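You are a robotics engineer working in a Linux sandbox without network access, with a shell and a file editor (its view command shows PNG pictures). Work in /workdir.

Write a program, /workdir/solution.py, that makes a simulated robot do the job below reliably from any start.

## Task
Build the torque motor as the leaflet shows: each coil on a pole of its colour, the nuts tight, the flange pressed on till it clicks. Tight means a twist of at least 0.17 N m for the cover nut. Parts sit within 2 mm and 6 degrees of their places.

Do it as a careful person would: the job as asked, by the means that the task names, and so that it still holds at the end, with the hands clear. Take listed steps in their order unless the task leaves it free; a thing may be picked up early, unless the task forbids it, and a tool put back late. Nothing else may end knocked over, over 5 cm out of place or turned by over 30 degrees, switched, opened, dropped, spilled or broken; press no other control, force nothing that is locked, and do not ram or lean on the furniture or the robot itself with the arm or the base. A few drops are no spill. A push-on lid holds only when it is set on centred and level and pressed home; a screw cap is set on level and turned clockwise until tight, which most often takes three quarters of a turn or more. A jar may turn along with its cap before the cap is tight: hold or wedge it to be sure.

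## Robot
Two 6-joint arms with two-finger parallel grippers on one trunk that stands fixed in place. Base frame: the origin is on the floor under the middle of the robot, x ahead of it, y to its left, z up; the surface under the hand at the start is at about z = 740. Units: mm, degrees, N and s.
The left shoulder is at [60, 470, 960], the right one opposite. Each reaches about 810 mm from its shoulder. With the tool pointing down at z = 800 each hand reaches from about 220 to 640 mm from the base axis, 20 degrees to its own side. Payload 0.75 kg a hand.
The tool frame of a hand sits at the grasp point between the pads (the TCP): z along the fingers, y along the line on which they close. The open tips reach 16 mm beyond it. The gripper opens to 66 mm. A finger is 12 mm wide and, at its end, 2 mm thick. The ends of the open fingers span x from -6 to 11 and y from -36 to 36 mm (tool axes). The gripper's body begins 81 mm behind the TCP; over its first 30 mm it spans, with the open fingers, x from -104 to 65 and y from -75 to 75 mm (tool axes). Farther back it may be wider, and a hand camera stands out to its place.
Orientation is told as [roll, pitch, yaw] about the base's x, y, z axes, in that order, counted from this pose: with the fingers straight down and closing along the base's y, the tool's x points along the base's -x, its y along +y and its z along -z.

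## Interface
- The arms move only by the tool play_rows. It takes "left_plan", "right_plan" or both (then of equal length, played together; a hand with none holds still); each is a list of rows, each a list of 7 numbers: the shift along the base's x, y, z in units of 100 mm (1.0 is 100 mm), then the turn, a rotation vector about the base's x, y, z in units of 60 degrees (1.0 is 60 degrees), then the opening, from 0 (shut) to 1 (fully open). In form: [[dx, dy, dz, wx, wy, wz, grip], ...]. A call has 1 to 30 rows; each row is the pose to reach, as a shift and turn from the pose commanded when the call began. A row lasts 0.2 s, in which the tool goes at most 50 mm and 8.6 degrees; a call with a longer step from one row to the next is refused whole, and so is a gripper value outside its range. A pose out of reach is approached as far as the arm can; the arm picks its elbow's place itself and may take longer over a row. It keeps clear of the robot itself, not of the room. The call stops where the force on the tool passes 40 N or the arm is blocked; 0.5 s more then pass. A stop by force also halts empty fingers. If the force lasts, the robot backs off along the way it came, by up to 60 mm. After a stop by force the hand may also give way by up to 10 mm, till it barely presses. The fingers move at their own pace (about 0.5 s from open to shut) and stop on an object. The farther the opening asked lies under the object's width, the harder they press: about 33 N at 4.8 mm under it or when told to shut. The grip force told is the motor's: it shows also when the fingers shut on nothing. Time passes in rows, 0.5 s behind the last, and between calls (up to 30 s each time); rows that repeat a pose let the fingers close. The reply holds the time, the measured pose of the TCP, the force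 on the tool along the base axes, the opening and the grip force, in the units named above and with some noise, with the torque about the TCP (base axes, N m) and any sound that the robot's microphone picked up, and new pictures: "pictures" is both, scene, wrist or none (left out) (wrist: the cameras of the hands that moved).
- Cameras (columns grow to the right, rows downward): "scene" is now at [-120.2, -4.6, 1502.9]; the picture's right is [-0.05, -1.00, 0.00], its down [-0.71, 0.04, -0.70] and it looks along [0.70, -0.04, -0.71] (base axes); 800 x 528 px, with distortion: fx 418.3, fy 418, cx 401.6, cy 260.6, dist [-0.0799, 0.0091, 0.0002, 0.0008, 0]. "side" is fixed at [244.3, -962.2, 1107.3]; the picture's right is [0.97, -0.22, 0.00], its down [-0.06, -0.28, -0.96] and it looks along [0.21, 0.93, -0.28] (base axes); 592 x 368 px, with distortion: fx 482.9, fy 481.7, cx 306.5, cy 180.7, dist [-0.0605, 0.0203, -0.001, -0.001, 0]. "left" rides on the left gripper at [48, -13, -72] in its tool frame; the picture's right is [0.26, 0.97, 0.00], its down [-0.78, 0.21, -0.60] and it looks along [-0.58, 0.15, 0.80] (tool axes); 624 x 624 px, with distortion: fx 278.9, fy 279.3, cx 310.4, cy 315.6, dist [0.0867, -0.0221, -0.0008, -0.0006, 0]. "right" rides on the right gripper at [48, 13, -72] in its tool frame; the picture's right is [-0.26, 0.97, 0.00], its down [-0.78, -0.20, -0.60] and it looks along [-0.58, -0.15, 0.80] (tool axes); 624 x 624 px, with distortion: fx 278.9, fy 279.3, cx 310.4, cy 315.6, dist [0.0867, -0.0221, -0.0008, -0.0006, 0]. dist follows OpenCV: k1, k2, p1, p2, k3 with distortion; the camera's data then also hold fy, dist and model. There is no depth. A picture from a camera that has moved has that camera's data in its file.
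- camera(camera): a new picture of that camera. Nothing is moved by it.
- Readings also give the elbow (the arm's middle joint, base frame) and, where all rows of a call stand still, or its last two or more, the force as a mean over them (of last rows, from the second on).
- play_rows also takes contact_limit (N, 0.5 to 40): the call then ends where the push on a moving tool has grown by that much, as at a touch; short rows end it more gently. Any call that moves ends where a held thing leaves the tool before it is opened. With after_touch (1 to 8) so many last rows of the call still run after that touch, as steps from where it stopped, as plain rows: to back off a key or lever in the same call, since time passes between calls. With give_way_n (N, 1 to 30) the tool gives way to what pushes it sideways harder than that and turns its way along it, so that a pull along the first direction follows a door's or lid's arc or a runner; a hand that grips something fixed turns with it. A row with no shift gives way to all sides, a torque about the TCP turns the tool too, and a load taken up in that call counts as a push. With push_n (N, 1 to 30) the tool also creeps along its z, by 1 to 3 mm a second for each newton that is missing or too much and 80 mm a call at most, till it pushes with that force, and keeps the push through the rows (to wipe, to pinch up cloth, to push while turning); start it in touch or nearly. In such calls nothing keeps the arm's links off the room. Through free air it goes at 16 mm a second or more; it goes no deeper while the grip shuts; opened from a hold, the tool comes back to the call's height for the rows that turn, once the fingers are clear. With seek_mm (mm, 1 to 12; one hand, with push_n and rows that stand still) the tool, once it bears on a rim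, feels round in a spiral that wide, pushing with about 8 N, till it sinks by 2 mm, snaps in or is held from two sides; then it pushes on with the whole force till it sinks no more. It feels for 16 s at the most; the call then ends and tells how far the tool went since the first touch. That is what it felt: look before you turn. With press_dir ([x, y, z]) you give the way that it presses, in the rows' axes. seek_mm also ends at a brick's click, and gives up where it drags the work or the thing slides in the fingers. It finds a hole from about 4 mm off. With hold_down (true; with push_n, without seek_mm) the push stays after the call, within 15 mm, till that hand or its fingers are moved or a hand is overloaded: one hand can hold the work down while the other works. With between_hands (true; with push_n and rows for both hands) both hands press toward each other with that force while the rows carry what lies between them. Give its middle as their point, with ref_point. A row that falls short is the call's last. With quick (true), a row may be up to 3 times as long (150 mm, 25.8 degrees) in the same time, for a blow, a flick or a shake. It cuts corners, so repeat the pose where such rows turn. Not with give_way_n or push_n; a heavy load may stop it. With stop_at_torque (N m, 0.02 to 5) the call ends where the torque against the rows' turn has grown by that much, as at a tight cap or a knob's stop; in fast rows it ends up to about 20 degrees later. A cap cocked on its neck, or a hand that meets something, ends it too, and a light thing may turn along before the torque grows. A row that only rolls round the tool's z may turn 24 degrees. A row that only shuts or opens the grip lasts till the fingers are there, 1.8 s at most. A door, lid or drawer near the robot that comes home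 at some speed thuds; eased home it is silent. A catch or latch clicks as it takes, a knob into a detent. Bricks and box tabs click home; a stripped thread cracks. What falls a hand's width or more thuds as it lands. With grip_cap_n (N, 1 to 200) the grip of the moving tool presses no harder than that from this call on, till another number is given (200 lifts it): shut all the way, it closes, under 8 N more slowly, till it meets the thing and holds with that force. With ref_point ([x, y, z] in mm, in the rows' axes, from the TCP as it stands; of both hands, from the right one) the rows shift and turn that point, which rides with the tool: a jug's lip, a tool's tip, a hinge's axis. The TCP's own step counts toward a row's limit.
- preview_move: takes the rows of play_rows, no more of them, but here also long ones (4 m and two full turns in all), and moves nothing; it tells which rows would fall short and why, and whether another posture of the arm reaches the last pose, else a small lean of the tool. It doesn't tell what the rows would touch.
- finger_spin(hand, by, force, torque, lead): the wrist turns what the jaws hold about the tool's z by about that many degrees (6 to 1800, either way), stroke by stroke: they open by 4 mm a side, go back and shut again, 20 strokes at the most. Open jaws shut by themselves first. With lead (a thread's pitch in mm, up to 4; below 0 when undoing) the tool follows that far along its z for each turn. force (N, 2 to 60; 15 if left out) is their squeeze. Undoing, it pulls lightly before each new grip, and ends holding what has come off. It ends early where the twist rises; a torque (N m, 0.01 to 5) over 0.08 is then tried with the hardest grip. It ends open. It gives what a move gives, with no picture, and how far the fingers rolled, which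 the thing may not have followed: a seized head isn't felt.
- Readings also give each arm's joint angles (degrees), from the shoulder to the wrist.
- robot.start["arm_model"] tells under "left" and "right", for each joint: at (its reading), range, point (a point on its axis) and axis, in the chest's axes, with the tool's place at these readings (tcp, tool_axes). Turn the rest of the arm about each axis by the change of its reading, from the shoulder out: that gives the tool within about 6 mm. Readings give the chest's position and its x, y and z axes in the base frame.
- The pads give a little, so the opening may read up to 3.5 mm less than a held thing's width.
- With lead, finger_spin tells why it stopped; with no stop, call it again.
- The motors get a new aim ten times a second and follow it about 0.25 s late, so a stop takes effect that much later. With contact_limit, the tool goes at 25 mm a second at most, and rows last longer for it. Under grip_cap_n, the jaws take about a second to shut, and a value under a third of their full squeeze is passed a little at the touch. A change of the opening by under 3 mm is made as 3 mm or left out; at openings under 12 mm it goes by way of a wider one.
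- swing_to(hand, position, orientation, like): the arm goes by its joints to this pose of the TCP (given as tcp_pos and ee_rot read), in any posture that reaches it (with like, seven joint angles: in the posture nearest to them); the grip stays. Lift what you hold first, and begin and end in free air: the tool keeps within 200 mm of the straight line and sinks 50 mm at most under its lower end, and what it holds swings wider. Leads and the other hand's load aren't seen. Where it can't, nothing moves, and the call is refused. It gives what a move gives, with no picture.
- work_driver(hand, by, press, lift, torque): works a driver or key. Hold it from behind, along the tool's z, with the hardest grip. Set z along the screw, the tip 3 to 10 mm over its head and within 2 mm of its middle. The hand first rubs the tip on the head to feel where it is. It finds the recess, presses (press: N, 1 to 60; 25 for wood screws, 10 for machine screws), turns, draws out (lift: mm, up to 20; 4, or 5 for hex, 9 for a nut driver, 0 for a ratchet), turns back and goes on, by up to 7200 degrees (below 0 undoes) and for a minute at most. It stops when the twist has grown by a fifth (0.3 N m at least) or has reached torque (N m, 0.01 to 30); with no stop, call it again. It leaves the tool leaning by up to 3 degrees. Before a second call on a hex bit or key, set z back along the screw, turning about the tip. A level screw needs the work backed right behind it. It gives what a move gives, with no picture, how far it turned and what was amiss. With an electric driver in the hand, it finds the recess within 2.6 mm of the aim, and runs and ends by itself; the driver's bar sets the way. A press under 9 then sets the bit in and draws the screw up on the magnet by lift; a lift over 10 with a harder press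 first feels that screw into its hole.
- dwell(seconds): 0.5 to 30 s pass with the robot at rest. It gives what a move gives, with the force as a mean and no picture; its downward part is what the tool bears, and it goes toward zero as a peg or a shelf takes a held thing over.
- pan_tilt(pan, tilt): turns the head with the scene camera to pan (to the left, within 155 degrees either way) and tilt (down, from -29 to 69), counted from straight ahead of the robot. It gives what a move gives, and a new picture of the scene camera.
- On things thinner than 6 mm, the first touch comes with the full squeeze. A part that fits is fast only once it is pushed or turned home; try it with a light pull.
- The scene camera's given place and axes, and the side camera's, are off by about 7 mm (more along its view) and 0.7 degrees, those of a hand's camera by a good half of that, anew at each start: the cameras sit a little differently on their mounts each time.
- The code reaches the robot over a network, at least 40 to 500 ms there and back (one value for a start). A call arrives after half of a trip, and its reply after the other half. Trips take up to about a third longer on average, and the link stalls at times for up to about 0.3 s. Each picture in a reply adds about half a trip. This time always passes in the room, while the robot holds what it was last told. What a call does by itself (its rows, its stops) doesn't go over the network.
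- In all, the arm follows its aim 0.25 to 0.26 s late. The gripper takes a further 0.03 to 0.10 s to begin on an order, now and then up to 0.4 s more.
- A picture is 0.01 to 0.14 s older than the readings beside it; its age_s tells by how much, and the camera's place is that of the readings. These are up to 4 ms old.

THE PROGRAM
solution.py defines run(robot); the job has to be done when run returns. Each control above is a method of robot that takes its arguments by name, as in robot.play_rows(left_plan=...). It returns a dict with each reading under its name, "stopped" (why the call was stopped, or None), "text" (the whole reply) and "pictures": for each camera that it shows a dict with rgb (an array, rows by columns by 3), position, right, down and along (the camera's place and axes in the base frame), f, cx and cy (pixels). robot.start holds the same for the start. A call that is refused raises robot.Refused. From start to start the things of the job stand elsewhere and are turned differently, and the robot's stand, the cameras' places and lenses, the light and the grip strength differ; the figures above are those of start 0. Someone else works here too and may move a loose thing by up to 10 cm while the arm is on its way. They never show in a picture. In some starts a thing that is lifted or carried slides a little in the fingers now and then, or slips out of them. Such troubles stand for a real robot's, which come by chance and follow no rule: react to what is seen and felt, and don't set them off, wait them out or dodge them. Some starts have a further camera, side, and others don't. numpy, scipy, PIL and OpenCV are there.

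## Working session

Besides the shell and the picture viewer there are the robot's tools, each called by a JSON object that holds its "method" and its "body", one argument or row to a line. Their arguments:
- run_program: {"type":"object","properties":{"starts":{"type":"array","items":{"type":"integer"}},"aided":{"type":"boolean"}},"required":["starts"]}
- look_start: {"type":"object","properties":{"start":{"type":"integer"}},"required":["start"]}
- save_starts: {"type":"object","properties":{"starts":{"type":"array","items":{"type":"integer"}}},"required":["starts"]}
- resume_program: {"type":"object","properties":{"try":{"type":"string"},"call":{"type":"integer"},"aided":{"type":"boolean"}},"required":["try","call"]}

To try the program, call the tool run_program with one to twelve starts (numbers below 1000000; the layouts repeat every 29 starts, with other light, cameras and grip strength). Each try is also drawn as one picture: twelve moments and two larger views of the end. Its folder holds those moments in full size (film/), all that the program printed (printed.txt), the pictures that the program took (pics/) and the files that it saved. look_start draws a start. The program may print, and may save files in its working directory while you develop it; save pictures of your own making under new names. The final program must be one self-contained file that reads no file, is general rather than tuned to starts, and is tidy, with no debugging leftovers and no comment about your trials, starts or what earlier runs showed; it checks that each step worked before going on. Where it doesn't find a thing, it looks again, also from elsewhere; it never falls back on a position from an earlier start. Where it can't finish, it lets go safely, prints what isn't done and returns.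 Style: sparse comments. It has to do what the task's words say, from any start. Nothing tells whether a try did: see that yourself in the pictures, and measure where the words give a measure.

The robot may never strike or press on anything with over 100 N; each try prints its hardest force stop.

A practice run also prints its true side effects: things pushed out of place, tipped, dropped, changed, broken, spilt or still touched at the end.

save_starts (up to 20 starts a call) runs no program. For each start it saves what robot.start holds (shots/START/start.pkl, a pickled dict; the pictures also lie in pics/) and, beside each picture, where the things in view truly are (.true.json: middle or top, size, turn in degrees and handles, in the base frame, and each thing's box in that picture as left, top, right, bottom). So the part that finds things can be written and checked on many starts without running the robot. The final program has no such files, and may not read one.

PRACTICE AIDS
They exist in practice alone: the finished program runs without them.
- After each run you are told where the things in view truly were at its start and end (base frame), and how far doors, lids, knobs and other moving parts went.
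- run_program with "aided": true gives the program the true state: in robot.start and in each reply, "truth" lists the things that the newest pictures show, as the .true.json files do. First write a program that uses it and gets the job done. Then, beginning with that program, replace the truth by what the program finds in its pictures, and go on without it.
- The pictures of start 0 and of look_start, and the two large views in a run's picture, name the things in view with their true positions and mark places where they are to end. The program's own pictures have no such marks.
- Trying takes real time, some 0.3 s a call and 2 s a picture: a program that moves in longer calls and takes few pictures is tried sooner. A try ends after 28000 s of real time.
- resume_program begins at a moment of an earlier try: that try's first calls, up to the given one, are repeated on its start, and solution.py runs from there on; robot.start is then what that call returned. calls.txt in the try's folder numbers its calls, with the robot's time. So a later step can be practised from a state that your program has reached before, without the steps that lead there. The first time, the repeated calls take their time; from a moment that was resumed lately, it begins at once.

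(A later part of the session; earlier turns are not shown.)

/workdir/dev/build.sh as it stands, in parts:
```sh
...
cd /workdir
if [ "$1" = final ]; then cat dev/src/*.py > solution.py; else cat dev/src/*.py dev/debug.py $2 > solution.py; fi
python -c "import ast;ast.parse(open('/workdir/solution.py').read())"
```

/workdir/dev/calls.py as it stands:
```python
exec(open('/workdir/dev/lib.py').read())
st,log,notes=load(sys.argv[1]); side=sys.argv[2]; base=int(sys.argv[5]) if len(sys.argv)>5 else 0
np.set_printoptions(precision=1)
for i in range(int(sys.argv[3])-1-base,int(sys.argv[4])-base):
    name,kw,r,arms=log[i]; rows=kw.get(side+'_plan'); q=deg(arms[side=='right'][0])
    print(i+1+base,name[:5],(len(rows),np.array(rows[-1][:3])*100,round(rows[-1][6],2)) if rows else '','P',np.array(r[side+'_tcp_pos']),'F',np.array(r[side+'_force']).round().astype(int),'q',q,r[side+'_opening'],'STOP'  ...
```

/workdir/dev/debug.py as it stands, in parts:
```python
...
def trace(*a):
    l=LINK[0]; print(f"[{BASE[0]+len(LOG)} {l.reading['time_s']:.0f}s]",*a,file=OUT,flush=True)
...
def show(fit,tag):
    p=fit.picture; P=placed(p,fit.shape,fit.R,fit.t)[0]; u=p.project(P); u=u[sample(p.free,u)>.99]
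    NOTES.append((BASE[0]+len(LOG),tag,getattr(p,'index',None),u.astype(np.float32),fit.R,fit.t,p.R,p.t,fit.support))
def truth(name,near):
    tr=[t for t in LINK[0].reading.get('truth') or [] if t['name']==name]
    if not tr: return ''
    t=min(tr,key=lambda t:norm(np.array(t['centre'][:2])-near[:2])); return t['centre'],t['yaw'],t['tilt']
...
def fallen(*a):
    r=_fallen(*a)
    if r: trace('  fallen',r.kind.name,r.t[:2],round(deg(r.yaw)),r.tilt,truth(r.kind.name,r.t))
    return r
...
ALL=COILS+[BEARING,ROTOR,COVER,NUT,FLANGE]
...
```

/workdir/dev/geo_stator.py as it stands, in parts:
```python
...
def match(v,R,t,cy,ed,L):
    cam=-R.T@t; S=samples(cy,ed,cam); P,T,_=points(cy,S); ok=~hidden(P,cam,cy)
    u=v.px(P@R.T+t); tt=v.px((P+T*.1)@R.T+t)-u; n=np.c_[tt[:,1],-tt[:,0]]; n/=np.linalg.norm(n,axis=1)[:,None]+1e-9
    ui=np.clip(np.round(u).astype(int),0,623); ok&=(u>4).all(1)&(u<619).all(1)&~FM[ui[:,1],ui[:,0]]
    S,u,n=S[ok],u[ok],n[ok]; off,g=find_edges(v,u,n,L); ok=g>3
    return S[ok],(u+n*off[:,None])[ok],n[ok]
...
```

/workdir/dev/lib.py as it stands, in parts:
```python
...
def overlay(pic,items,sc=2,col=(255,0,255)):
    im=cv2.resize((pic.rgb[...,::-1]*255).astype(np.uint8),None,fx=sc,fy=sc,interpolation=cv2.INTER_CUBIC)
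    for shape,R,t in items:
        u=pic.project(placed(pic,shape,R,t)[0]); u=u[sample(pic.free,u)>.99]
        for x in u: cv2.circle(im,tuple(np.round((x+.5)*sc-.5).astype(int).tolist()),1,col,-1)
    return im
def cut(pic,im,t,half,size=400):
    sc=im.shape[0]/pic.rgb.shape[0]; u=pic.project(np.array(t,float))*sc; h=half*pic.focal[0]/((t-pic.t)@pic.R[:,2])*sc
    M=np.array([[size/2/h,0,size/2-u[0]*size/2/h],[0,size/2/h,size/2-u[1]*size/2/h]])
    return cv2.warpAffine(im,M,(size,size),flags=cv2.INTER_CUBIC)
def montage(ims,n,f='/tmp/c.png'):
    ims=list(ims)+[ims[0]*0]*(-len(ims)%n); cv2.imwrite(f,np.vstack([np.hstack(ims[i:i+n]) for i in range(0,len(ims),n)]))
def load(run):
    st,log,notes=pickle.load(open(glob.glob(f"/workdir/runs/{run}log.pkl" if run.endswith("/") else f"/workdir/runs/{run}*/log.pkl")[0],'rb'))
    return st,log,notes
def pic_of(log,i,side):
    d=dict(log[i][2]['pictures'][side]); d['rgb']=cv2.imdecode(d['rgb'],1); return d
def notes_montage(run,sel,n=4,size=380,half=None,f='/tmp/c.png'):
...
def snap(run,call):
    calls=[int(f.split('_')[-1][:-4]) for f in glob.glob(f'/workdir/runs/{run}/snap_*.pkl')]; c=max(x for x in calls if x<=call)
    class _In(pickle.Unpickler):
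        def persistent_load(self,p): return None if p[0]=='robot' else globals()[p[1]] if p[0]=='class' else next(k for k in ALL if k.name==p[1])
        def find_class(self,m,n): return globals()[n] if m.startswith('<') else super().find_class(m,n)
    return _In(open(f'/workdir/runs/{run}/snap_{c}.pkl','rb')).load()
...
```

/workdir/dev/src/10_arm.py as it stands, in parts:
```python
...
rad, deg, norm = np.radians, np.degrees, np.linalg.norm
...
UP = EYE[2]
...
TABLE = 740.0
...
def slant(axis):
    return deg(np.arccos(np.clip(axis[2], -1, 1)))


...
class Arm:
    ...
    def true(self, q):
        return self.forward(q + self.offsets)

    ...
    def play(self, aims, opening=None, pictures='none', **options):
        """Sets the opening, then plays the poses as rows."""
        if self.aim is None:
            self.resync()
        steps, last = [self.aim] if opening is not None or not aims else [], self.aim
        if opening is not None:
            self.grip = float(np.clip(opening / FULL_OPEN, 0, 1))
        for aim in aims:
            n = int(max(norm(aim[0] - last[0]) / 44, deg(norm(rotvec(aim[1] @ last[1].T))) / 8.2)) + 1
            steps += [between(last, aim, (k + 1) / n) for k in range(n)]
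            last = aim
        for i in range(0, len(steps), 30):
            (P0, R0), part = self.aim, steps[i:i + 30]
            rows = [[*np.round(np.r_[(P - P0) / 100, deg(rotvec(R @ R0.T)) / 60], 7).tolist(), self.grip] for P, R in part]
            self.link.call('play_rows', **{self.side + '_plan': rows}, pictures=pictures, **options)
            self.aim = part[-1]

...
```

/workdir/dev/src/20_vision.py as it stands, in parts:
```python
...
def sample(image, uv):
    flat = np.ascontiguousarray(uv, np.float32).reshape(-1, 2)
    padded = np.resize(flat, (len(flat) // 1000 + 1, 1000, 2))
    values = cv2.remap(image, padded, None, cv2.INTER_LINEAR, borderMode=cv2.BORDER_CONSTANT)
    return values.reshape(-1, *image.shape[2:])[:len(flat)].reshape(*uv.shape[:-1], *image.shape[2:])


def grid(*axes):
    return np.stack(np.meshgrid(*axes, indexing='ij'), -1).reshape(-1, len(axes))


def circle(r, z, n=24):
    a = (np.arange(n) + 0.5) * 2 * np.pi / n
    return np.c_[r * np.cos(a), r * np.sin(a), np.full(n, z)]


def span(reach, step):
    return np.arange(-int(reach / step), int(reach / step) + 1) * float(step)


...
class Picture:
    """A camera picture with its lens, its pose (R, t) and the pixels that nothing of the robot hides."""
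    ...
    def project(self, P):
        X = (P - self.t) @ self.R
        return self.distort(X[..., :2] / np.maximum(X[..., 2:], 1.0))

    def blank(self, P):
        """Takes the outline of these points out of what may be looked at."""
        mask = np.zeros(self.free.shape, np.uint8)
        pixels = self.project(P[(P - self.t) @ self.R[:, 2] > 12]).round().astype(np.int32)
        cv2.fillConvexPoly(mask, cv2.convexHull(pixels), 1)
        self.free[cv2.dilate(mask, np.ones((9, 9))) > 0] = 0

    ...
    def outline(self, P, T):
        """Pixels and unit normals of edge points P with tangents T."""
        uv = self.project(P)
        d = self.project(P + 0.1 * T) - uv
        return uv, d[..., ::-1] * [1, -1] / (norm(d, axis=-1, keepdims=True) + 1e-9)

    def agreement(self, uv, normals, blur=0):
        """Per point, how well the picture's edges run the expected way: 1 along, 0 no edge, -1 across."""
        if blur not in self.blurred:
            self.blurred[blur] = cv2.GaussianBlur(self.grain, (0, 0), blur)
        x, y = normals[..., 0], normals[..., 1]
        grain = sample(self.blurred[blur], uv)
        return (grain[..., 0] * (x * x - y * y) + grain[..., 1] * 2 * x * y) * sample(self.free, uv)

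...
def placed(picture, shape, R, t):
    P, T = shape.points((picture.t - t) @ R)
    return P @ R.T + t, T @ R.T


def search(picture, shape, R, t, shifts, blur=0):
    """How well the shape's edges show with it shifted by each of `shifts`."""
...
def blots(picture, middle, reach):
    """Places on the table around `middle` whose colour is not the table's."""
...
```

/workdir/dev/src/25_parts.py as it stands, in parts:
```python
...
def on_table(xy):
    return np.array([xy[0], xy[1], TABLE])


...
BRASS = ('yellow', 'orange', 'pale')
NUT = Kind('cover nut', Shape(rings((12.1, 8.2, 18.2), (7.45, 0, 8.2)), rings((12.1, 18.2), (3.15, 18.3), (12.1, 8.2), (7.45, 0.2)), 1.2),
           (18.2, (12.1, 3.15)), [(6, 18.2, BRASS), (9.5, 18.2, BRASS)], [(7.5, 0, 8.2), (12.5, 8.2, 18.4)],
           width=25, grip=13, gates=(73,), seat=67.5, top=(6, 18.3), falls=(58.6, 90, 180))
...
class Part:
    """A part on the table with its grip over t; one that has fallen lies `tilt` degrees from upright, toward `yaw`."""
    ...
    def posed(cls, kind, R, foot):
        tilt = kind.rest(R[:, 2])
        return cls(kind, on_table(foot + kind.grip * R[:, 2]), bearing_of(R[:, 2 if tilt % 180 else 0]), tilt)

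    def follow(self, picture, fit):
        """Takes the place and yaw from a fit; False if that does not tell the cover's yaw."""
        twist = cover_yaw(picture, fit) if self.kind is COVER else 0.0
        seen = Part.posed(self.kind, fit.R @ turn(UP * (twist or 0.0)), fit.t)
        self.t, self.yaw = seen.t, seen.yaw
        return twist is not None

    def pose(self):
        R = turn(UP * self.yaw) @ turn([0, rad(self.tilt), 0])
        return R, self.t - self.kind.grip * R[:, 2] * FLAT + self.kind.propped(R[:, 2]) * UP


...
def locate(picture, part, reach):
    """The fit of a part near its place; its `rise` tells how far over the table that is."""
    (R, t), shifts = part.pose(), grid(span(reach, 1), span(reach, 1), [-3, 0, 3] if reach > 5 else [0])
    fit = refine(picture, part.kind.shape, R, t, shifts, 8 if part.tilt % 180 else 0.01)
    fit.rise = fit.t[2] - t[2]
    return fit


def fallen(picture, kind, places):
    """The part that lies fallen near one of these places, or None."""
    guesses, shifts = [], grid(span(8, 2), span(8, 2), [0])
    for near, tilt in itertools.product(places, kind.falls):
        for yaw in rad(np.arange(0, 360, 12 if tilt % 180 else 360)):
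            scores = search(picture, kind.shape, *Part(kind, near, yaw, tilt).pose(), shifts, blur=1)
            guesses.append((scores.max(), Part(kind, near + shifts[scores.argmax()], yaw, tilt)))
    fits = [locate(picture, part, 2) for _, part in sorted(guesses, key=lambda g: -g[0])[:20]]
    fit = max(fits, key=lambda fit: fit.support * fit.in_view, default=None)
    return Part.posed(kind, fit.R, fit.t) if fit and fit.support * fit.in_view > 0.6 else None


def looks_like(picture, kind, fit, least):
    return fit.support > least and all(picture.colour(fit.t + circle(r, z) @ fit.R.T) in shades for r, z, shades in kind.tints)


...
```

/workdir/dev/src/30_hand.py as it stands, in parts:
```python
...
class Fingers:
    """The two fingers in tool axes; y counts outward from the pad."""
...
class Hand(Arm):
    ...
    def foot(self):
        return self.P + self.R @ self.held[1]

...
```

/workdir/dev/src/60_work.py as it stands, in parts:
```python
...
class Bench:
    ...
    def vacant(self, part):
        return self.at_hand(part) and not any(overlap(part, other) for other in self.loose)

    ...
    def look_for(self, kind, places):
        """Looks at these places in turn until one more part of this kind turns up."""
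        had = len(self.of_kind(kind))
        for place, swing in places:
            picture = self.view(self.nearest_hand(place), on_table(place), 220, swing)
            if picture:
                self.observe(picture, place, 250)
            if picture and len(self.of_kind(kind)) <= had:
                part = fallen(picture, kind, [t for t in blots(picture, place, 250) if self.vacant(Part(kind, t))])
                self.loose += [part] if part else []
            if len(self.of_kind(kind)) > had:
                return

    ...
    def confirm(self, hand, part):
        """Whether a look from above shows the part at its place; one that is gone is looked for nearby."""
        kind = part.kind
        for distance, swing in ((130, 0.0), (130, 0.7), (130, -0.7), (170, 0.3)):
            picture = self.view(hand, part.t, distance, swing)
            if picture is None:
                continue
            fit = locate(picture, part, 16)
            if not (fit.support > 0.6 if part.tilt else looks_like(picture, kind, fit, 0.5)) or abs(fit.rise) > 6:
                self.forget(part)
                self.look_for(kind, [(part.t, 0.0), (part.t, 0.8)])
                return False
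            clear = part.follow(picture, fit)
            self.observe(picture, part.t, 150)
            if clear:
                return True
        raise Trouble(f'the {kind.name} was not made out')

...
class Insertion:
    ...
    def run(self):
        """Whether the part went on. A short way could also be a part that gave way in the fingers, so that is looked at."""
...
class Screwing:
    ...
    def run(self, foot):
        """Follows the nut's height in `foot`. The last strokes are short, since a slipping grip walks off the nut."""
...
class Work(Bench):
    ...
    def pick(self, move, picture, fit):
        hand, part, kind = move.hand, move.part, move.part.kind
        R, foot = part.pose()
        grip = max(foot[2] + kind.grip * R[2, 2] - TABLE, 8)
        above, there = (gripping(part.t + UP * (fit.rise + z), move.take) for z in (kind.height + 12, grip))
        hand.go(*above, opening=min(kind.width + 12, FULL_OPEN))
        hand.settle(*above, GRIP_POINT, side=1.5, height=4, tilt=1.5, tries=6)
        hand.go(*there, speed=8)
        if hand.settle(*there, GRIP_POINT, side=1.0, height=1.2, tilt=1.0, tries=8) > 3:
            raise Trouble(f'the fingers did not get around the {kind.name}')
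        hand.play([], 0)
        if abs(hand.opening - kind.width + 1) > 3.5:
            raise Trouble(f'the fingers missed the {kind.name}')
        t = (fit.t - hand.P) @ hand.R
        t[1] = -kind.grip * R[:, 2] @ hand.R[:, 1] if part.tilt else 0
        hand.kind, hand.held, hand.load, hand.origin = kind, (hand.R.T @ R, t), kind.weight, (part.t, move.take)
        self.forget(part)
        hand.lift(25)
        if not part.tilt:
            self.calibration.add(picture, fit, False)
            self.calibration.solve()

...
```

{"method": "resume_program", "body": {
  "try": "025_start64",
  "call": 146,
  "aided": true
}}

```text
start 64: the program ran to its end; ended at 616 s after 204 calls; force stops 0; side effects: none; picture: runs/026_start64/film.png
truly, at the start (base frame, mm): motor stator middle [581.0, -113.0, 776.0], turned 163.0 degrees; red coil middle [340.0, 35.0, 752.0], turned 162.0 degrees; yellow coil middle [427.0, 184.0, 752.0], turned -119.0 degrees; blue coil middle [569.0, 265.0, 752.0], turned 73.0 degrees; red coil middle [505.0, 33.0, 752.0], turned 108.0 degrees; yellow coil middle [388.0, -114.0, 752.0], turned 7.0 degrees; blue coil middle [451.0, 66.0, 752.0], turned 26.0 degrees; ball bearing middle [365.0, 178.0, 745.0], turned 112.0 degrees; magnet rotor middle [389.0, -291.0, 761.0], turned -108.0 degrees; motor cover middle [648.0, -398.0, 750.0], turned 102.0 degrees; output flange middle [644.0, 47.0, 747.0], turned 78.0 degrees; cover nut middle [395.0, -34.0, 749.0], turned 114.0 degrees; cover nut middle [330.0, -180.0, 749.0], turned 63.0 degrees; cover nut middle [422.0, 15.0, 749.0], turned 75.0 degrees; green plug middle [480.0, -568.0, 747.0], turned 1.0 degrees
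truly, at the end (base frame, mm): motor stator middle [581.0, -113.0, 776.0], turned 163.0 degrees; red coil middle [536.0, -99.0, 768.0], turned 142.0 degrees; yellow coil middle [614.0, -82.0, 768.0], turned -135.0 degrees; blue coil middle [569.0, 265.0, 752.0], turned 73.0 degrees; red coil middle [625.0, -126.0, 768.0], turned 118.0 degrees; yellow coil middle [547.0, -144.0, 768.0], turned 27.0 degrees; blue coil middle [451.0, 66.0, 752.0], turned 26.0 degrees; ball bearing middle [365.0, 178.0, 745.0], turned 112.0 degrees; magnet rotor middle [389.0, -291.0, 761.0], turned -108.0 degrees; motor cover middle [648.0, -398.0, 750.0], turned 102.0 degrees; output flange middle [644.0, 47.0, 747.0], turned 78.0 degrees; cover nut middle [343.0, -71.0, 749.0], turned 146.0 degrees; cover nut middle [373.0, -122.0, 751.0], turned 117.0 degrees; cover nut middle [435.0, -32.0, 749.0], turned -41.0 degrees
Traceback (most recent call last):
  File "solution.py", line 1892, in experiment
    for t in tilts: p=knock(w,p,t)
                      ~~~~~^^^^^^^
  File "solution.py", line 1883, in knock
    m=min(filter(None,[next(pl.tippings(part,h,pl.spots(part,[h])[:4],[tilt]),None) for h in w.hands]),key=lambda m:m.cost)
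ValueError: min() iterable argument is empty
```

```bash
cd /workdir; grep -v -E "settle|hover|press " runs/026_start64/out.txt | cut -c1-200 | head -90
```

```text
[146 242s] ===== yellow coil
[146 242s]   plan yellow coil left lean 0 take -40 give -50 cost 37.4 [431.62 187.09] SPOT [380.47  73.93 740.  ] cpu 0.7
[153 252s]   fallen yellow coil [463.03 225.92] 49 90 ([456.0, 222.0, 755.0], -40.0, 90)
[153 252s]   confirm yellow coil left False [431.62 187.09] [0. 0.]
[153 252s]   plan yellow coil left lean 40(-40, 50) take 49 give -90 cost 37.7 [463.03 225.92] SPOT [344.47  37.93 740.  ] cpu 0.3
[155 256s]   confirm yellow coil left True [463.03 225.92] [-0.76  0.58]
[155 256s]   plan yellow coil left lean 40(-40, 50) take 49 give -90 cost 37.7 [462.27 226.49] SPOT [344.47  37.93 740.  ] cpu 0.3
[157 263s]   locate yellow coil t [452.62 215.35 756.72] tilt [-68.11  59.81] yaw -131.5 sup 0.52/234 ([456.0, 222.0, 755.0], -40.0, 90)
[170 277s] STOPPED stopped in row 1 (left hand): the held thing left the tool; the commanded pose is now the measured one
[176 288s]   fallen yellow coil [424.62 265.56] -127 90 ([423.0, 265.0, 755.0], -37.0, 90)
[180 298s]   find motor stator t [ 584.17 -111.1   739.85] tilt [ 0.01 -0.07] yaw 42.7 sup 0.75/1082 ([581.0, -113.0, 776.0], 163.0, 0)
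[182 302s]   find motor stator t [ 584.41 -110.71  740.13] tilt [ 0.08 -0.07] yaw 42.8 sup 0.77/1022 ([581.0, -113.0, 776.0], 163.0, 0)
[184 309s]   find motor stator t [ 583.95 -110.98  739.94] tilt [0.04 0.02] yaw 42.7 sup 0.78/1017 ([581.0, -113.0, 776.0], 163.0, 0)
[186 314s]   find motor stator t [ 584.03 -111.07  739.68] tilt [ 0.12 -0.1 ] yaw 42.7 sup 0.79/1023 ([581.0, -113.0, 776.0], 163.0, 0)
[188 318s]   find motor stator t [ 584.27 -111.15  739.84] tilt [-0.1  -0.04] yaw 42.7 sup 0.77/1085 ([581.0, -113.0, 776.0], 163.0, 0)
[188 318s]   plan yellow coil left lean 50(50, -40) take 53 give 30 cost 38.4 [424.62 265.56] SPOT [440.47 145.93 740.  ] cpu 0.3
[191 326s]   confirm yellow coil left True [424.62 265.56] [ 0.53 -0.64]
[191 326s]   plan yellow coil left lean 50(50, -40) take 52 give 30 cost 38.3 [425.14 264.92] SPOT [440.47 145.93 740.  ] cpu 0.3
[193 333s]   locate yellow coil t [434.51 276.2  754.16] tilt [ 71.89 -53.95] yaw -125.2 sup 0.84/208 ([423.0, 265.0, 755.0], -37.0, 90)
[203 351s]   held yellow coil t [439.15 146.58 757.54] tilt [0.31 0.1 ] yaw -150.6 sup 0.71/108 ([436.0, 144.0, 770.0], -108.0, 180)
[209 358s]   plan yellow coil left lean 0 take -40 give -50 cost 37.9 [440.31 146.12] SPOT [380.47  73.93 740.  ] cpu 1.6
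[211 366s]   confirm yellow coil left True [440.31 146.12] [-0.1   0.54]
[211 366s]   plan yellow coil left lean 0 take -40 give -50 cost 37.9 [440.21 146.66] SPOT [380.47  73.93 740.  ] cpu 1.6
[213 372s]   locate yellow coil t [440.45 146.5  739.51] tilt [-0.18 -0.54] yaw -150.4 sup 0.89/200 ([436.0, 144.0, 752.0], -108.0, 180)
[221 384s]   held yellow coil t [380.68  73.65 754.36] tilt [-0.75 -0.6 ] yaw -160.4 sup 0.87/165 ([377.0, 72.0, 766.0], -115.0, 180)
[227 392s]   plan yellow coil right lean 28 take 60 give 40 cost 23.9 [380.68  73.92] seat [46.  0.  0.] cpu 0.1
[230 402s]   confirm yellow coil right True [380.68  73.92] [-0.34  0.63]
[230 402s]   plan yellow coil right lean 28 take 60 give 40 cost 23.0 [380.34  74.55] seat [46.  0.  0.] cpu 0.1
[232 407s]   locate yellow coil t [380.26  74.97 740.58] tilt [ 0.69 -0.19] yaw -160.4 sup 0.80/220 ([377.0, 72.0, 752.0], -115.0, 180)
[239 419s]   held yellow coil t [618.99 -76.84 830.56] tilt [ 0.61 -0.61] yaw 179.6 sup 0.78/164 ([615.0, -80.0, 842.0], -135.0, 180)
[239 419s]   sight motor stator t [ 583.89 -109.82  740.24] tilt [0.07 0.02] yaw 42.8 sup 0.68/384 ([581.0, -113.0, 776.0], 163.0, 0)
[241 422s]   held yellow coil t [618.03 -78.42 790.83] tilt [ 0.64 -0.84] yaw 179.8 sup 0.82/164 ([614.0, -81.0, 803.0], -135.0, 180)
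[241 422s]   sight motor stator t [ 583.83 -110.26  740.42] tilt [0.02 0.04] yaw 42.8 sup 0.70/364 ([581.0, -113.0, 776.0], 163.0, 0)
[255 436s]     enter 41 [ 0.52 -0.11 36.06] True
[256 437s]     sink [ 0.4  -0.15 28.62] 
[256 437s]     run [ 0.4  -0.15 28.62] True
[260 442s]   sight motor stator t [ 584.16 -109.96  740.04] tilt [ 0.05 -0.01] yaw 42.8 sup 0.68/383 ([581.0, -113.0, 776.0], 163.0, 0)
[260 442s] measured yellow coil 16.0 [ 0.08 -0.22 -0.31] tilt 0.5 sup 0.76/206
[263 453s]   confirm cover nut left True [427.49  17.56] [-0.72 -1.1 ]
[266 466s]   locate cover nut t [425.25  17.59 741.07] tilt [ 0.1  -0.47] yaw -0.0 sup 0.89/136 ([422.0, 15.0, 749.0], 75.0, 0)
[278 481s] STOPPED stopped in row 6 (right hand): the held thing left the tool; the commanded pose is now the measured one
[284 489s]   map + [('cover nut', 439, -29)] - []
[284 489s]   confirm cover nut right True [400.18 -31.15] [0.21 1.46]
[286 497s]   locate cover nut t [398.23 -30.48 741.12] tilt [ 0.15 -0.8 ] yaw -0.0 sup 0.85/146 ([395.0, -34.0, 749.0], 114.0, 0)
[293 511s]   held cover nut t [ 319.36 -110.01  768.15] tilt [-15.37  87.6 ] yaw -5.8 sup 0.78/99 ([325.0, -111.0, 767.0], 100.0, 90)
[300 518s] KNOCKED 90 ([327.0, -112.0, 753.0], 100.0, 90)
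[304 529s]   fallen cover nut [ 334.58 -109.77] 9 90 ([327.0, -112.0, 753.0], 100.0, 90)
[304 529s]   plan cover nut right lean 40(-40, 50) take 9 give 20 cost 37.1 [ 334.58 -109.77] SPOT [344.47 -70.07 740.  ] cpu 0.5
[306 534s]   confirm cover nut right True [ 334.58 -109.77] [-0.67  0.41]
[306 534s]   plan cover nut right lean 40(-40, 50) take 9 give 20 cost 37.1 [ 333.91 -109.36] SPOT [344.47 -70.07 740.  ] cpu 0.5
[308 540s]   locate cover nut t [ 321.37 -111.52  753.43] tilt [-15.38  88.68] yaw -77.7 sup 0.61/153 ([327.0, -112.0, 753.0], 100.0, 90)
[317 557s]   held cover nut t [344.91 -66.91 760.78] tilt [1.06 1.56] yaw 20.8 sup 0.73/107 ([343.0, -70.0, 769.0], 146.0, 3)
[324 564s] took [344.47 -70.07 740.  ] [(array([ 332.87, -178.54]), 0.0), (array([438.56, -29.15]), 0.0), (array([345.32, -68.73]), 0)] ([343.0, -71.0, 749.0], 146.0, 0)
[326 572s]   confirm cover nut right True [345.32 -68.73] [1.8  0.52]
[328 575s]   confirm cover nut right True [ 332.87 -178.54] [1.48 1.29]
[330 581s]   locate cover nut t [ 333.25 -179.    737.19] tilt [-0.48 -0.19] yaw 0.0 sup 0.74/114 ([330.0, -180.0, 749.0], 63.0, 0)
[339 598s]   held cover nut t [ 384.24 -115.68  775.82] tilt [ 86.88 -15.31] yaw -9.0 sup 0.72/72 ([379.0, -129.0, 777.0], 176.0, 90)
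[346 605s] KNOCKED 90 ([373.0, -122.0, 751.0], 117.0, 58)
[350 615s]   map + [('cover nut', 373, -125)] - []
[350 615s]   confirm cover nut right False [ 380.15 -130.45] [0. 0.]
Traceback (most recent call last):
  File "solution.py", line 1869, in run
    try: (globals().get('experiment') or _run)(robot)
         ~~~~~~~~~~~~~~~~~~~~~~~~~~~~~~~~~~~~~^^^^^^^
  File "solution.py", line 1892, in experiment
    for t in tilts: p=knock(w,p,t)
                      ~~~~~^^^^^^^
  File "solution.py", line 1883, in knock
    m=min(filter(None,[next(pl.tippings(part,h,pl.spots(part,[h])[:4],[tilt]),None) for h in w.hands]),key=lambda m:m.cost)
ValueError: min() iterable argument is empty
[350 615s] real time 348 cpu 23 MB 154
```

```bash
cd /workdir; cat > /tmp/v.py <<'E'
exec(open('/workdir/dev/lib.py').read())
ims=[]
def crop(run,base,c,cx,cy,h,marks=True):
    st,log,notes=load(run); i=c-1-base
    while not log[i][2]['pictures']: i-=1
    side=list(log[i][2]['pictures'])[0]; im=pic_of(log,i,side)['rgb'][...,::-1]
    ns=[n for n in notes if n[0]==c]
    if cx is None: cx,cy=ns[0][3].mean(0)
    s=190/h; M=np.array([[s,0,190-cx*s],[0,s,190-cy*s]]); im=cv2.warpAffine(im,M,(380,380),flags=cv2.INTER_CUBIC)
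    for n in ns if marks else ():
        for x in n[3]@M[:,:2].T+M[:,2]: cv2.circle(im,tuple(x.round().astype(int).tolist()),1,(255,0,255),-1)
    cv2.putText(im,f'{run[:3]} {i+1+base} {side}',(3,14),0,.5,(255,255,255),1); ims.append(im)
crop('025_start64/',0,141,None,None,60,False); crop('026_start64/',146,213,None,None,60,False)
crop('026_start64/',146,157,None,None,90); crop('026_start64/',146,193,None,None,90)
crop('026_start64/',146,308,None,None,70); crop('026_start64/',146,348,312,240,70); crop('026_start64/',146,350,312,230,70); crop('026_start64/',146,304,312,220,90)
montage(ims,4)
E
python /tmp/v.py; python dev/calls.py 026_start64/ left 157 170 146; awk -F'[][ ]' '$2>=157 && $2<=170' runs/026_start64/out.txt | cut -c1-170
```

```text
157 play_ (1, array([0., 0., 0.]), 1.0) P [469.6 231.6 805.8] F [1 0 5] q [14.7 47.8 76.1 40.2 79.9 49.2] 65.9  
158 play_ (2, array([ 4.9, -0.1, -8.8]), 0.64) P [471.8 232.9 794.7] F [-12   2   5] q [14.4 49.1 76.  40.6 78.7 48.7] 41.9  
159 play_ (1, array([ 2.1, -2.8, 16.4]), 0.64) P [471.8 233.1 793.8] F [ 6 -1 -6] q [14.4 49.2 76.  40.6 78.6 48.8] 41.9  
160 play_ (1, array([-0.,  0., -0.]), 0.64) P [471.9 233.  794. ] F [ 6 -1 -5] q [14.4 49.2 76.  40.6 78.6 48.8] 41.9  
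161 play_ (1, array([-0. , -0.1,  0.1]), 0.64) P [472.  232.9 794.3] F [ 6 -1 -7] q [14.4 49.1 76.  40.7 78.6 48.8] 41.9  
162 play_ (1, array([ 0. , -0.1,  0.2]), 0.64) P [471.8 232.4 794.9] F [10 -1 -6] q [14.4 49.  76.  40.7 78.6 48.8] 41.9  
163 play_ (3, array([ -2.6,   0.4, -36.8]), 0.64) P [470.7 232.3 774.9] F [-13   4   6] q [14.5 51.4 75.9 41.  77.  47.3] 41.9  
164 play_ (1, array([2. , 0.5, 7.3]), 0.64) P [471.2 232.2 774.7] F [-9  2  1] q [14.5 51.4 75.9 41.  76.9 47.5] 41.9  
165 play_ (1, array([ 0.1, -0.1,  0. ]), 0.64) P [471.5 232.3 774.9] F [-5  1 -1] q [14.5 51.4 75.8 41.  76.9 47.6] 41.9  
166 play_ (1, array([0.1, 0.1, 0.3]), 0.64) P [471.7 232.3 775. ] F [-5  0 -1] q [14.5 51.4 75.8 41.  76.9 47.6] 41.9  
167 play_ (1, array([-0.6, -1.1, -0.2]), 0.64) P [472.4 231.6 774.5] F [ 8 -1 -2] q [14.5 51.4 75.8 41.  76.6 47.6] 41.9  
168 play_ (1, array([0., 0., 0.]), 0.0) P [472.3 231.6 774.5] F [ 5  0 -1] q [14.5 51.4 75.8 41.  76.6 47.6] 28.8  
169 play_ (3, array([-0.4,  1.5, 32.8]), 0.0) P [471.6 232.4 795.9] F [13 -4 -8] q [14.5 48.8 76.2 40.5 78.5 49.3] 15.7  
170 play_ (30, array([-118.3, -190. ,   43.7]), 0.0) P [471.6 232.1 797.9] F [-6  1  0] q [14.6 48.6 76.2 40.5 78.7 49.5] 0.0 STOP 
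[157 263s]   locate yellow coil t [452.62 215.35 756.72] tilt [-68.11  59.81] yaw -131.5 sup 0.52/234 ([456.0, 222.0, 755.0], -40.0, 90)
[162 268s]   settle 0.7 4 [ 0.15  1.03 -1.15] [0.1  0.12 0.13]
[167 274s]   settle 0.5 4 [ 0.37  0.27 -0.43] [ 0.13 -0.13  0.31]
[170 277s] STOPPED stopped in row 1 (left hand): the held thing left the tool; the commanded pose is now the measured one
```

View /tmp/c.png

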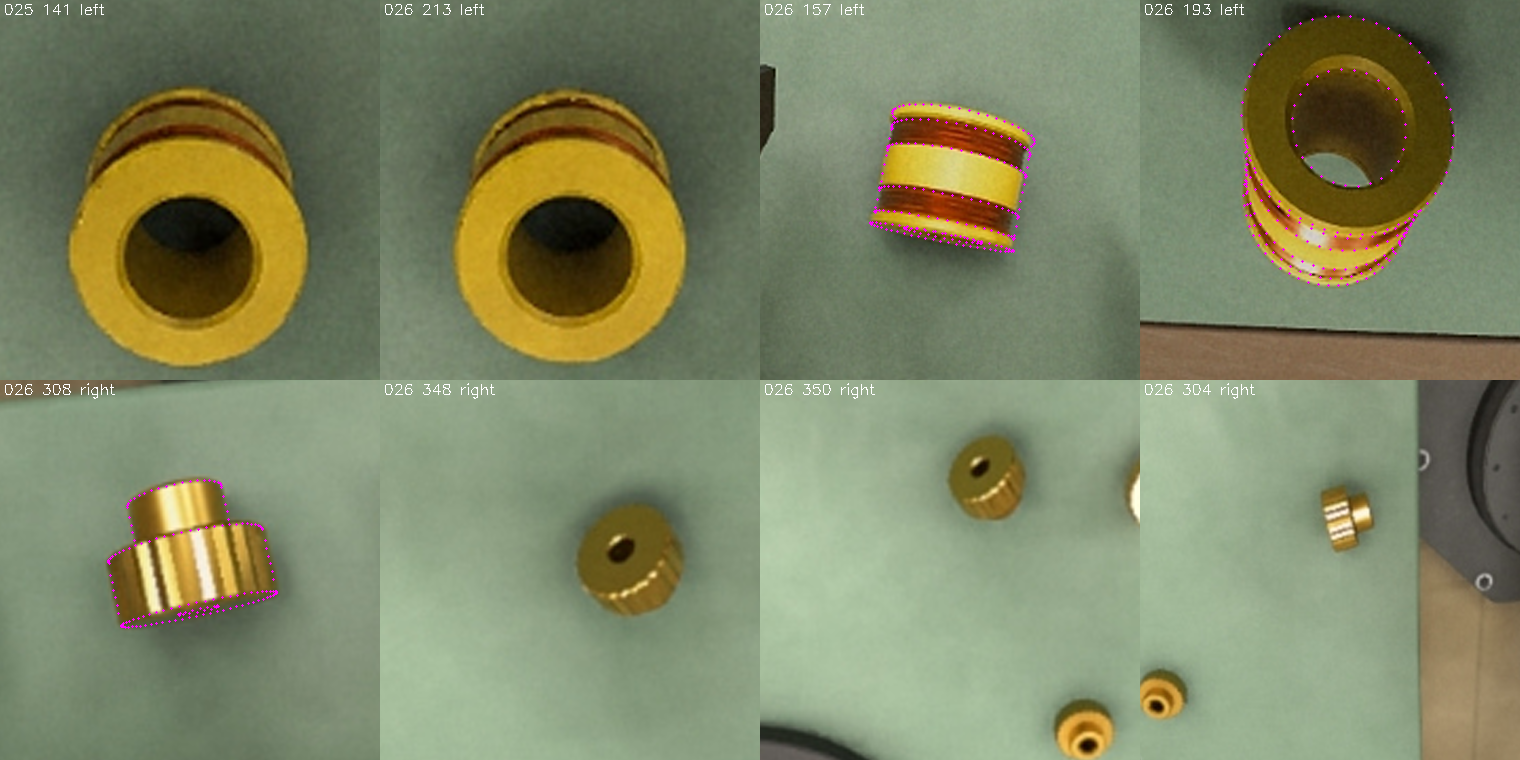

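```bash
cd /workdir; sed -i 's/rings((12.1, 18.2), (3.15, 18.3), (12.1, 8.2), (7.45, 0.2)), 1.2)/rings((12.1, 18.2), (3.15, 18.3), (12.1, 8.2), (7.45, 0.2), (3.2, 0)), 1.2)/' dev/src/25_parts.py; cat >> dev/lib.py <<'E'
def picture_at(w,log,i):
    side=list(log[i][2]['pictures'])[0]; hand=w.hands[side=='right']; q,off,sag=log[i][3][side=='right']; hand.offsets=off
    P,R,_=hand.true(q); p=Picture(pic_of(log,i,side)); p.R,p.t=hand.mount; Fingers(log[i][2][side+'_opening']).blank(p); p.R,p.t=R@hand.mount[0],P+R@hand.mount[1]; p.tool=P,R
    return p
E
cat > /tmp/f.py <<'E'
exec(open('/workdir/dev/lib.py').read())
def allposes(p,kind,t):
    out=[]
    for tilt in (0,)+kind.falls:
        g=[]; shifts=grid(span(10,2),span(10,2),[0])
        for yaw in rad(np.arange(0,360,12 if tilt%180 else 360)):
            sc=search(p,kind.shape,*Part(kind,t,yaw,tilt).pose(),shifts,blur=1); g.append((sc.max(),Part(kind,t+shifts[sc.argmax()],yaw,tilt)))
        f=max((locate(p,x,2) for _,x in sorted(g,key=lambda g:-g[0])[:4]),key=lambda f:f.support)
        P,T=placed(p,kind.shape,f.R,f.t); ag=p.agreement(*p.outline(P,T)).mean()
        out.append(f'{tilt}: {f.support:.2f} a{ag:.2f} r{f.rise:+.1f} v{f.in_view:.1f}')
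    return ' | '.join(out)
w=snap('025_start64',140); st,log,notes=load('026_start64/')
for i,l in enumerate(log):
    if l[2]['pictures'] and i+147>260 and l[0]=='play_rows':
        p=picture_at(w,log,i)
        for t in l[2].get('truth') or []:
            c=np.array(t['centre'])
            if t['name']=='cover nut' and c[2]<756 and norm(c-p.t)<330 and sample(p.free,p.project(c[None]))[0]>.99 and (t['tilt'] or i%3==0):
                print(i+147,f"d{norm(c-p.t):.0f} true {t['tilt']:3}  ",allposes(p,NUT,on_table(c+[3,2,0])))
E
python /tmp/f.py
```

```text
284 d209 true 180   0: 0.82 a0.77 r-7.6 v1.0 | 58.6: 0.68 a0.61 r-6.1 v1.0 | 90: 0.44 a0.44 r-4.1 v1.0 | 180: 0.80 a0.84 r-1.4 v1.0
286 d134 true 180   0: 0.25 a0.24 r-0.4 v1.0 | 58.6: 0.27 a0.24 r-0.2 v1.0 | 90: 0.35 a0.33 r-1.4 v1.0 | 180: 0.65 a0.45 r+0.8 v1.0
302 d273 true  90   0: 0.49 a0.45 r+1.5 v1.0 | 58.6: 0.46 a0.36 r-1.5 v1.0 | 90: 0.66 a0.45 r+0.1 v1.0 | 180: 0.40 a0.39 r-0.2 v1.0
302 d319 true 180   0: 0.82 a0.77 r-5.9 v1.0 | 58.6: 0.78 a0.66 r-6.3 v1.0 | 90: 0.48 a0.44 r+1.1 v1.0 | 180: 0.87 a0.77 r-2.9 v1.0
304 d282 true  90   0: 0.39 a0.38 r+1.4 v1.0 | 58.6: 0.45 a0.36 r-0.8 v1.0 | 90: 0.91 a0.41 r-0.4 v1.0 | 180: 0.46 a0.29 r-3.5 v1.0
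306 d196 true  90   0: 0.40 a0.46 r+2.4 v1.0 | 58.6: 0.41 a0.42 r-1.6 v1.0 | 90: 0.76 a0.52 r+1.1 v1.0 | 180: 0.37 a0.40 r+1.2 v1.0
306 d197 true   0   0: 0.72 a0.87 r-4.7 v1.0 | 58.6: 0.51 a0.55 r-2.0 v1.0 | 90: 0.31 a0.27 r-2.8 v1.0 | 180: 0.50 a0.59 r+2.6 v1.0
306 d272 true 180   0: 0.71 a0.67 r-4.2 v1.0 | 58.6: 0.73 a0.76 r+0.2 v1.0 | 90: 0.73 a0.58 r-2.2 v1.0 | 180: 0.93 a0.73 r+0.2 v1.0
308 d119 true  90   0: 0.34 a0.31 r-0.3 v1.0 | 58.6: 0.32 a0.32 r-3.7 v1.0 | 90: 0.60 a0.59 r+0.7 v1.0 | 180: 0.30 a0.24 r-0.7 v1.0
308 d162 true 180   0: 0.54 a0.28 r-1.3 v0.5 | 58.6: 0.53 a0.20 r-0.5 v0.4 | 90: 0.51 a0.18 r-0.2 v0.4 | 180: 0.72 a0.26 r+0.9 v0.4
317 d190 true 180   0: 0.30 a0.21 r-0.7 v1.0 | 58.6: 0.45 a0.23 r-0.6 v1.0 | 90: 0.52 a0.25 r+0.2 v0.7 | 180: 0.30 a0.09 r-1.0 v0.5
326 d249 true 180   0: 0.74 a0.73 r-3.8 v1.0 | 58.6: 0.70 a0.74 r-2.6 v1.0 | 90: 0.70 a0.57 r-3.2 v1.0 | 180: 0.92 a0.78 r-0.3 v1.0
328 d306 true 180   0: 0.77 a0.60 r-4.0 v1.0 | 58.6: 0.72 a0.71 r-2.2 v1.0 | 90: 0.72 a0.63 r-0.2 v1.0 | 180: 0.91 a0.70 r+0.1 v1.0
330 d150 true   0   0: 0.56 a0.79 r-0.2 v1.0 | 58.6: 0.43 a0.51 r-0.8 v1.0 | 90: 0.33 a0.35 r+0.8 v1.0 | 180: 0.27 a0.45 r+1.7 v1.0
330 d125 true   0   0: 0.74 a0.90 r-2.7 v1.0 | 58.6: 0.41 a0.57 r-1.7 v1.0 | 90: 0.36 a0.25 r-0.9 v1.0 | 180: 0.53 a0.60 r+5.1 v1.0
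339 d147 true   0   0: 0.91 a0.68 r+1.1 v1.0 | 58.6: 0.40 a0.32 r-0.4 v1.0 | 90: 0.35 a0.36 r-0.3 v1.0 | 180: 0.42 a0.33 r+0.4 v1.0
348 d198 true  58   0: 0.55 a0.61 r-2.2 v1.0 | 58.6: 0.92 a0.75 r-0.4 v1.0 | 90: 0.44 a0.35 r-4.5 v1.0 | 180: 0.46 a0.46 r+4.4 v1.0
348 d259 true 180   0: 0.72 a0.71 r-5.0 v1.0 | 58.6: 0.71 a0.77 r-1.2 v1.0 | 90: 0.71 a0.59 r-3.2 v1.0 | 180: 0.92 a0.75 r-0.2 v1.0
350 d286 true  58   0: 0.63 a0.71 r-0.5 v1.0 | 58.6: 0.86 a0.74 r-1.4 v1.0 | 90: 0.45 a0.31 r+0.9 v1.0 | 180: 0.50 a0.53 r+3.9 v1.0
```

```bash
cd /workdir; python - <<'E'
def sub(f,a,b,n=1):
    p=f'/workdir/dev/{f}' if f=='debug.py' else f'/workdir/dev/src/{f}'; s=open(p).read(); assert s.count(a)==n,(f,a,s.count(a)); open(p,'w').write(s.replace(a,b))
W='60_work.py'; P='25_parts.py'
sub(P,'''    fit.rise = fit.t[2] - t[2]
    return fit
''','''    fit.rise = fit.t[2] - t[2]
    fit.merit = fit.support * fit.in_view - abs(fit.rise) / 40
    return fit
''')
sub(P,'''"""The part that lies fallen near one of these places, or None."""''','''"""The fit of a part that lies fallen near one of these places, or None."""''')
sub(P,'''    fit = max(fits, key=lambda fit: fit.support * fit.in_view, default=None)
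    return Part.posed(kind, fit.R, fit.t) if fit and fit.support * fit.in_view > 0.6 else None
''','''    return max((fit for fit in fits if fit.merit > 0.6), key=lambda fit: fit.merit, default=None)
''')
sub(P,'''        """Takes the place and yaw from a fit; False''','''        """Takes its pose from a fit; False''')
sub(P,"self.t, self.yaw = seen.t, seen.yaw","self.t, self.yaw, self.tilt = seen.t, seen.yaw, seen.tilt")
sub(W,'''                part = fallen(picture, kind, [t for t in blots(picture, place, 250) if self.vacant(Part(kind, t))])
                self.loose += [part] if part else []
''','''                fit = fallen(picture, kind, [t for t in blots(picture, place, 250) if self.vacant(Part(kind, t))])
                self.loose += [Part.posed(kind, fit.R, fit.t)] if fit else []
''')
sub(W,'''            fit = locate(picture, part, 16)
            if not (fit.support > 0.6 if part.tilt else looks_like(picture, kind, fit, 0.5)) or abs(fit.rise) > 6:
''','''            fit, lying = locate(picture, Part(kind, part.t, part.yaw), 16), fallen(picture, kind, [part.t])
            if lying and lying.merit > fit.merit + 0.03:
                fit = lying
            elif not looks_like(picture, kind, fit, 0.5) or abs(fit.rise) > 6:
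''')
sub(W,"grip = max(foot[2] + kind.grip * R[2, 2] - TABLE, 8)","grip = max(foot[2] + kind.grip * R[2, 2] - TABLE - 2, 8) if part.tilt else kind.grip")
sub('debug.py',"    if r: trace('  fallen',r.kind.name,r.t[:2],round(deg(r.yaw)),r.tilt,truth(r.kind.name,r.t))","    if r: show(r,'fallen'); x=Part.posed(a[1],r.R,r.t); trace('  fallen',x.kind.name,x.t[:2],round(deg(x.yaw)),x.tilt,f'merit {r.merit:.2f}',truth(x.kind.name,x.t))")
E
cat > /tmp/f.py <<'E'
exec(open('/workdir/dev/lib.py').read())
import re,time
K={k.name:k for k in ALL}; res=[]
for run in sorted(glob.glob('runs/025*'))[int(sys.argv[1])::2]:
    run=run[5:]; st,log,notes=load(run+'/'); 
    for l in open(f'runs/{run}/out.txt'):
        m=re.match(r'\[(\d+) .*confirm (\w+ \w+) \w+ True \[(.*?)\]',l)
        if m:
            c=int(m[1]); kind=K[m[2]]; t=on_table([float(x) for x in m[3].split()]); w=snap(run,c); p=picture_at(w,log,c-1)
            f=locate(p,Part(kind,t),16); t0=time.time()
            fits=[]; g=[]; shifts=grid(span(8,2),span(8,2),[0])
            for tilt in kind.falls:
                for yaw in rad(np.arange(0,360,12 if tilt%180 else 360)):
                    sc=search(p,kind.shape,*Part(kind,t,yaw,tilt).pose(),shifts,blur=1); g.append((sc.max(),Part(kind,t+shifts[sc.argmax()],yaw,tilt)))
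            ly=max([locate(p,x,2).merit for _,x in sorted(g,key=lambda g:-g[0])[:20]],default=0)
            res.append((kind.name.split()[-1],f.merit,ly,f.rise,f.support,time.time()-t0,run,c))
pickle.dump(res,open(f'/tmp/r{sys.argv[1]}.pkl','wb'))
E
python /tmp/f.py 0 & python /tmp/f.py 1; wait; python - <<'E'
import pickle,numpy as np
r=pickle.load(open('/tmp/r0.pkl','rb'))+pickle.load(open('/tmp/r1.pkl','rb')); np.set_printoptions(precision=2,suppress=True)
for k in sorted({x[0] for x in r}):
    a=np.array([x[1:6] for x in r if x[0]==k]); print(k,len(a),'merit',np.percentile(a[:,0],[0,10,50]),'lying',np.percentile(a[:,1],[50,90,100]),'margin',np.sort(a[:,0]-a[:,1])[:4],'rise',np.percentile(a[:,2],[0,50,100]),'sup',a[:,3].min(),a[:,4].mean().round(2))
E
```

```text
bearing 17 merit [0.79 0.8  0.88] lying [0. 0. 0.] margin [0.79 0.8  0.81 0.86] rise [-3.49 -2.52 -1.84] sup 0.8333333333333334 0.0
coil 93 merit [0.68 0.73 0.79] lying [0.29 0.34 0.38] margin [0.4  0.42 0.42 0.44] rise [-2.12  0.06  1.77] sup 0.7169811320754716 0.25
cover 17 merit [0.71 0.72 0.76] lying [0. 0. 0.] margin [0.71 0.71 0.72 0.72] rise [-0.93 -0.41  2.14] sup 0.7536764705882353 0.0
flange 13 merit [0.72 0.74 0.78] lying [0. 0. 0.] margin [0.72 0.73 0.75 0.76] rise [-2.42 -0.54  0.99] sup 0.7409638554216867 0.0
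nut 34 merit [0.42 0.72 0.79] lying [0.56 0.64 0.66] margin [-0.19 -0.08  0.12  0.17] rise [-4.96 -2.58  3.69] sup 0.5267175572519084 0.25
rotor 13 merit [0.84 0.84 0.87] lying [0. 0. 0.] margin [0.84 0.84 0.85 0.86] rise [-2.07 -1.19 -0.44] sup 0.904 0.0
```

```bash
cd /workdir; cat > /tmp/f2.py <<'E'
exec(open('/workdir/dev/lib.py').read())
import re
r=pickle.load(open('/tmp/r0.pkl','rb'))+pickle.load(open('/tmp/r1.pkl','rb')); r=sorted([x for x in r if x[0]=='nut'],key=lambda x:x[1]-x[2])[:4]; a=[];b=[]
for x in r:
    run,c=x[6:]; st,log,notes=load(run+'/'); l=[l for l in open(f'runs/{run}/out.txt') if l.startswith(f'[{c} ') and 'confirm' in l][0]
    t=on_table([float(v) for v in re.search(r'True \[(.*?)\]',l)[1].split()]); w=snap(run,c); p=picture_at(w,log,c-1)
    f=locate(p,Part(NUT,t),16); g=fallen(p,NUT,[t]) or f; print(run,c,f.merit,f.rise,f.t-t,g.merit,slant(g.R[:,2]),g.rise)
    a.append(cut(p,overlay(p,[(NUT.shape,f.R,f.t)],8),f.t+10*UP,25,360)); b.append(cut(p,overlay(p,[(NUT.shape,g.R,g.t)],8),f.t+10*UP,25,360))
montage(a+b,4)
E
python /tmp/f2.py
```

```text
025_start36 556 0.4445629436657463 3.688070488664266 [15.96  1.21  3.69] 0.639162689275335 57.099228736738574 -2.4334924289865967
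025_start36 552 0.41576826192730937 -4.43797181298396 [-0.18 -0.68 -4.44] 0.41576826192730937 0.26314061737812616 -4.43797181298396
025_start49 415 0.7587907199702216 -1.9064357173201643 [-0.46 -0.52 -1.91] 0.6373106108506947 58.45244553585304 -1.8246487367039208
025_start55 435 0.7207678944801809 -3.956169466694405 [ 1.37  2.26 -3.96] 0.7207678944801809 0.2654050689498563 -3.956169466694405
```

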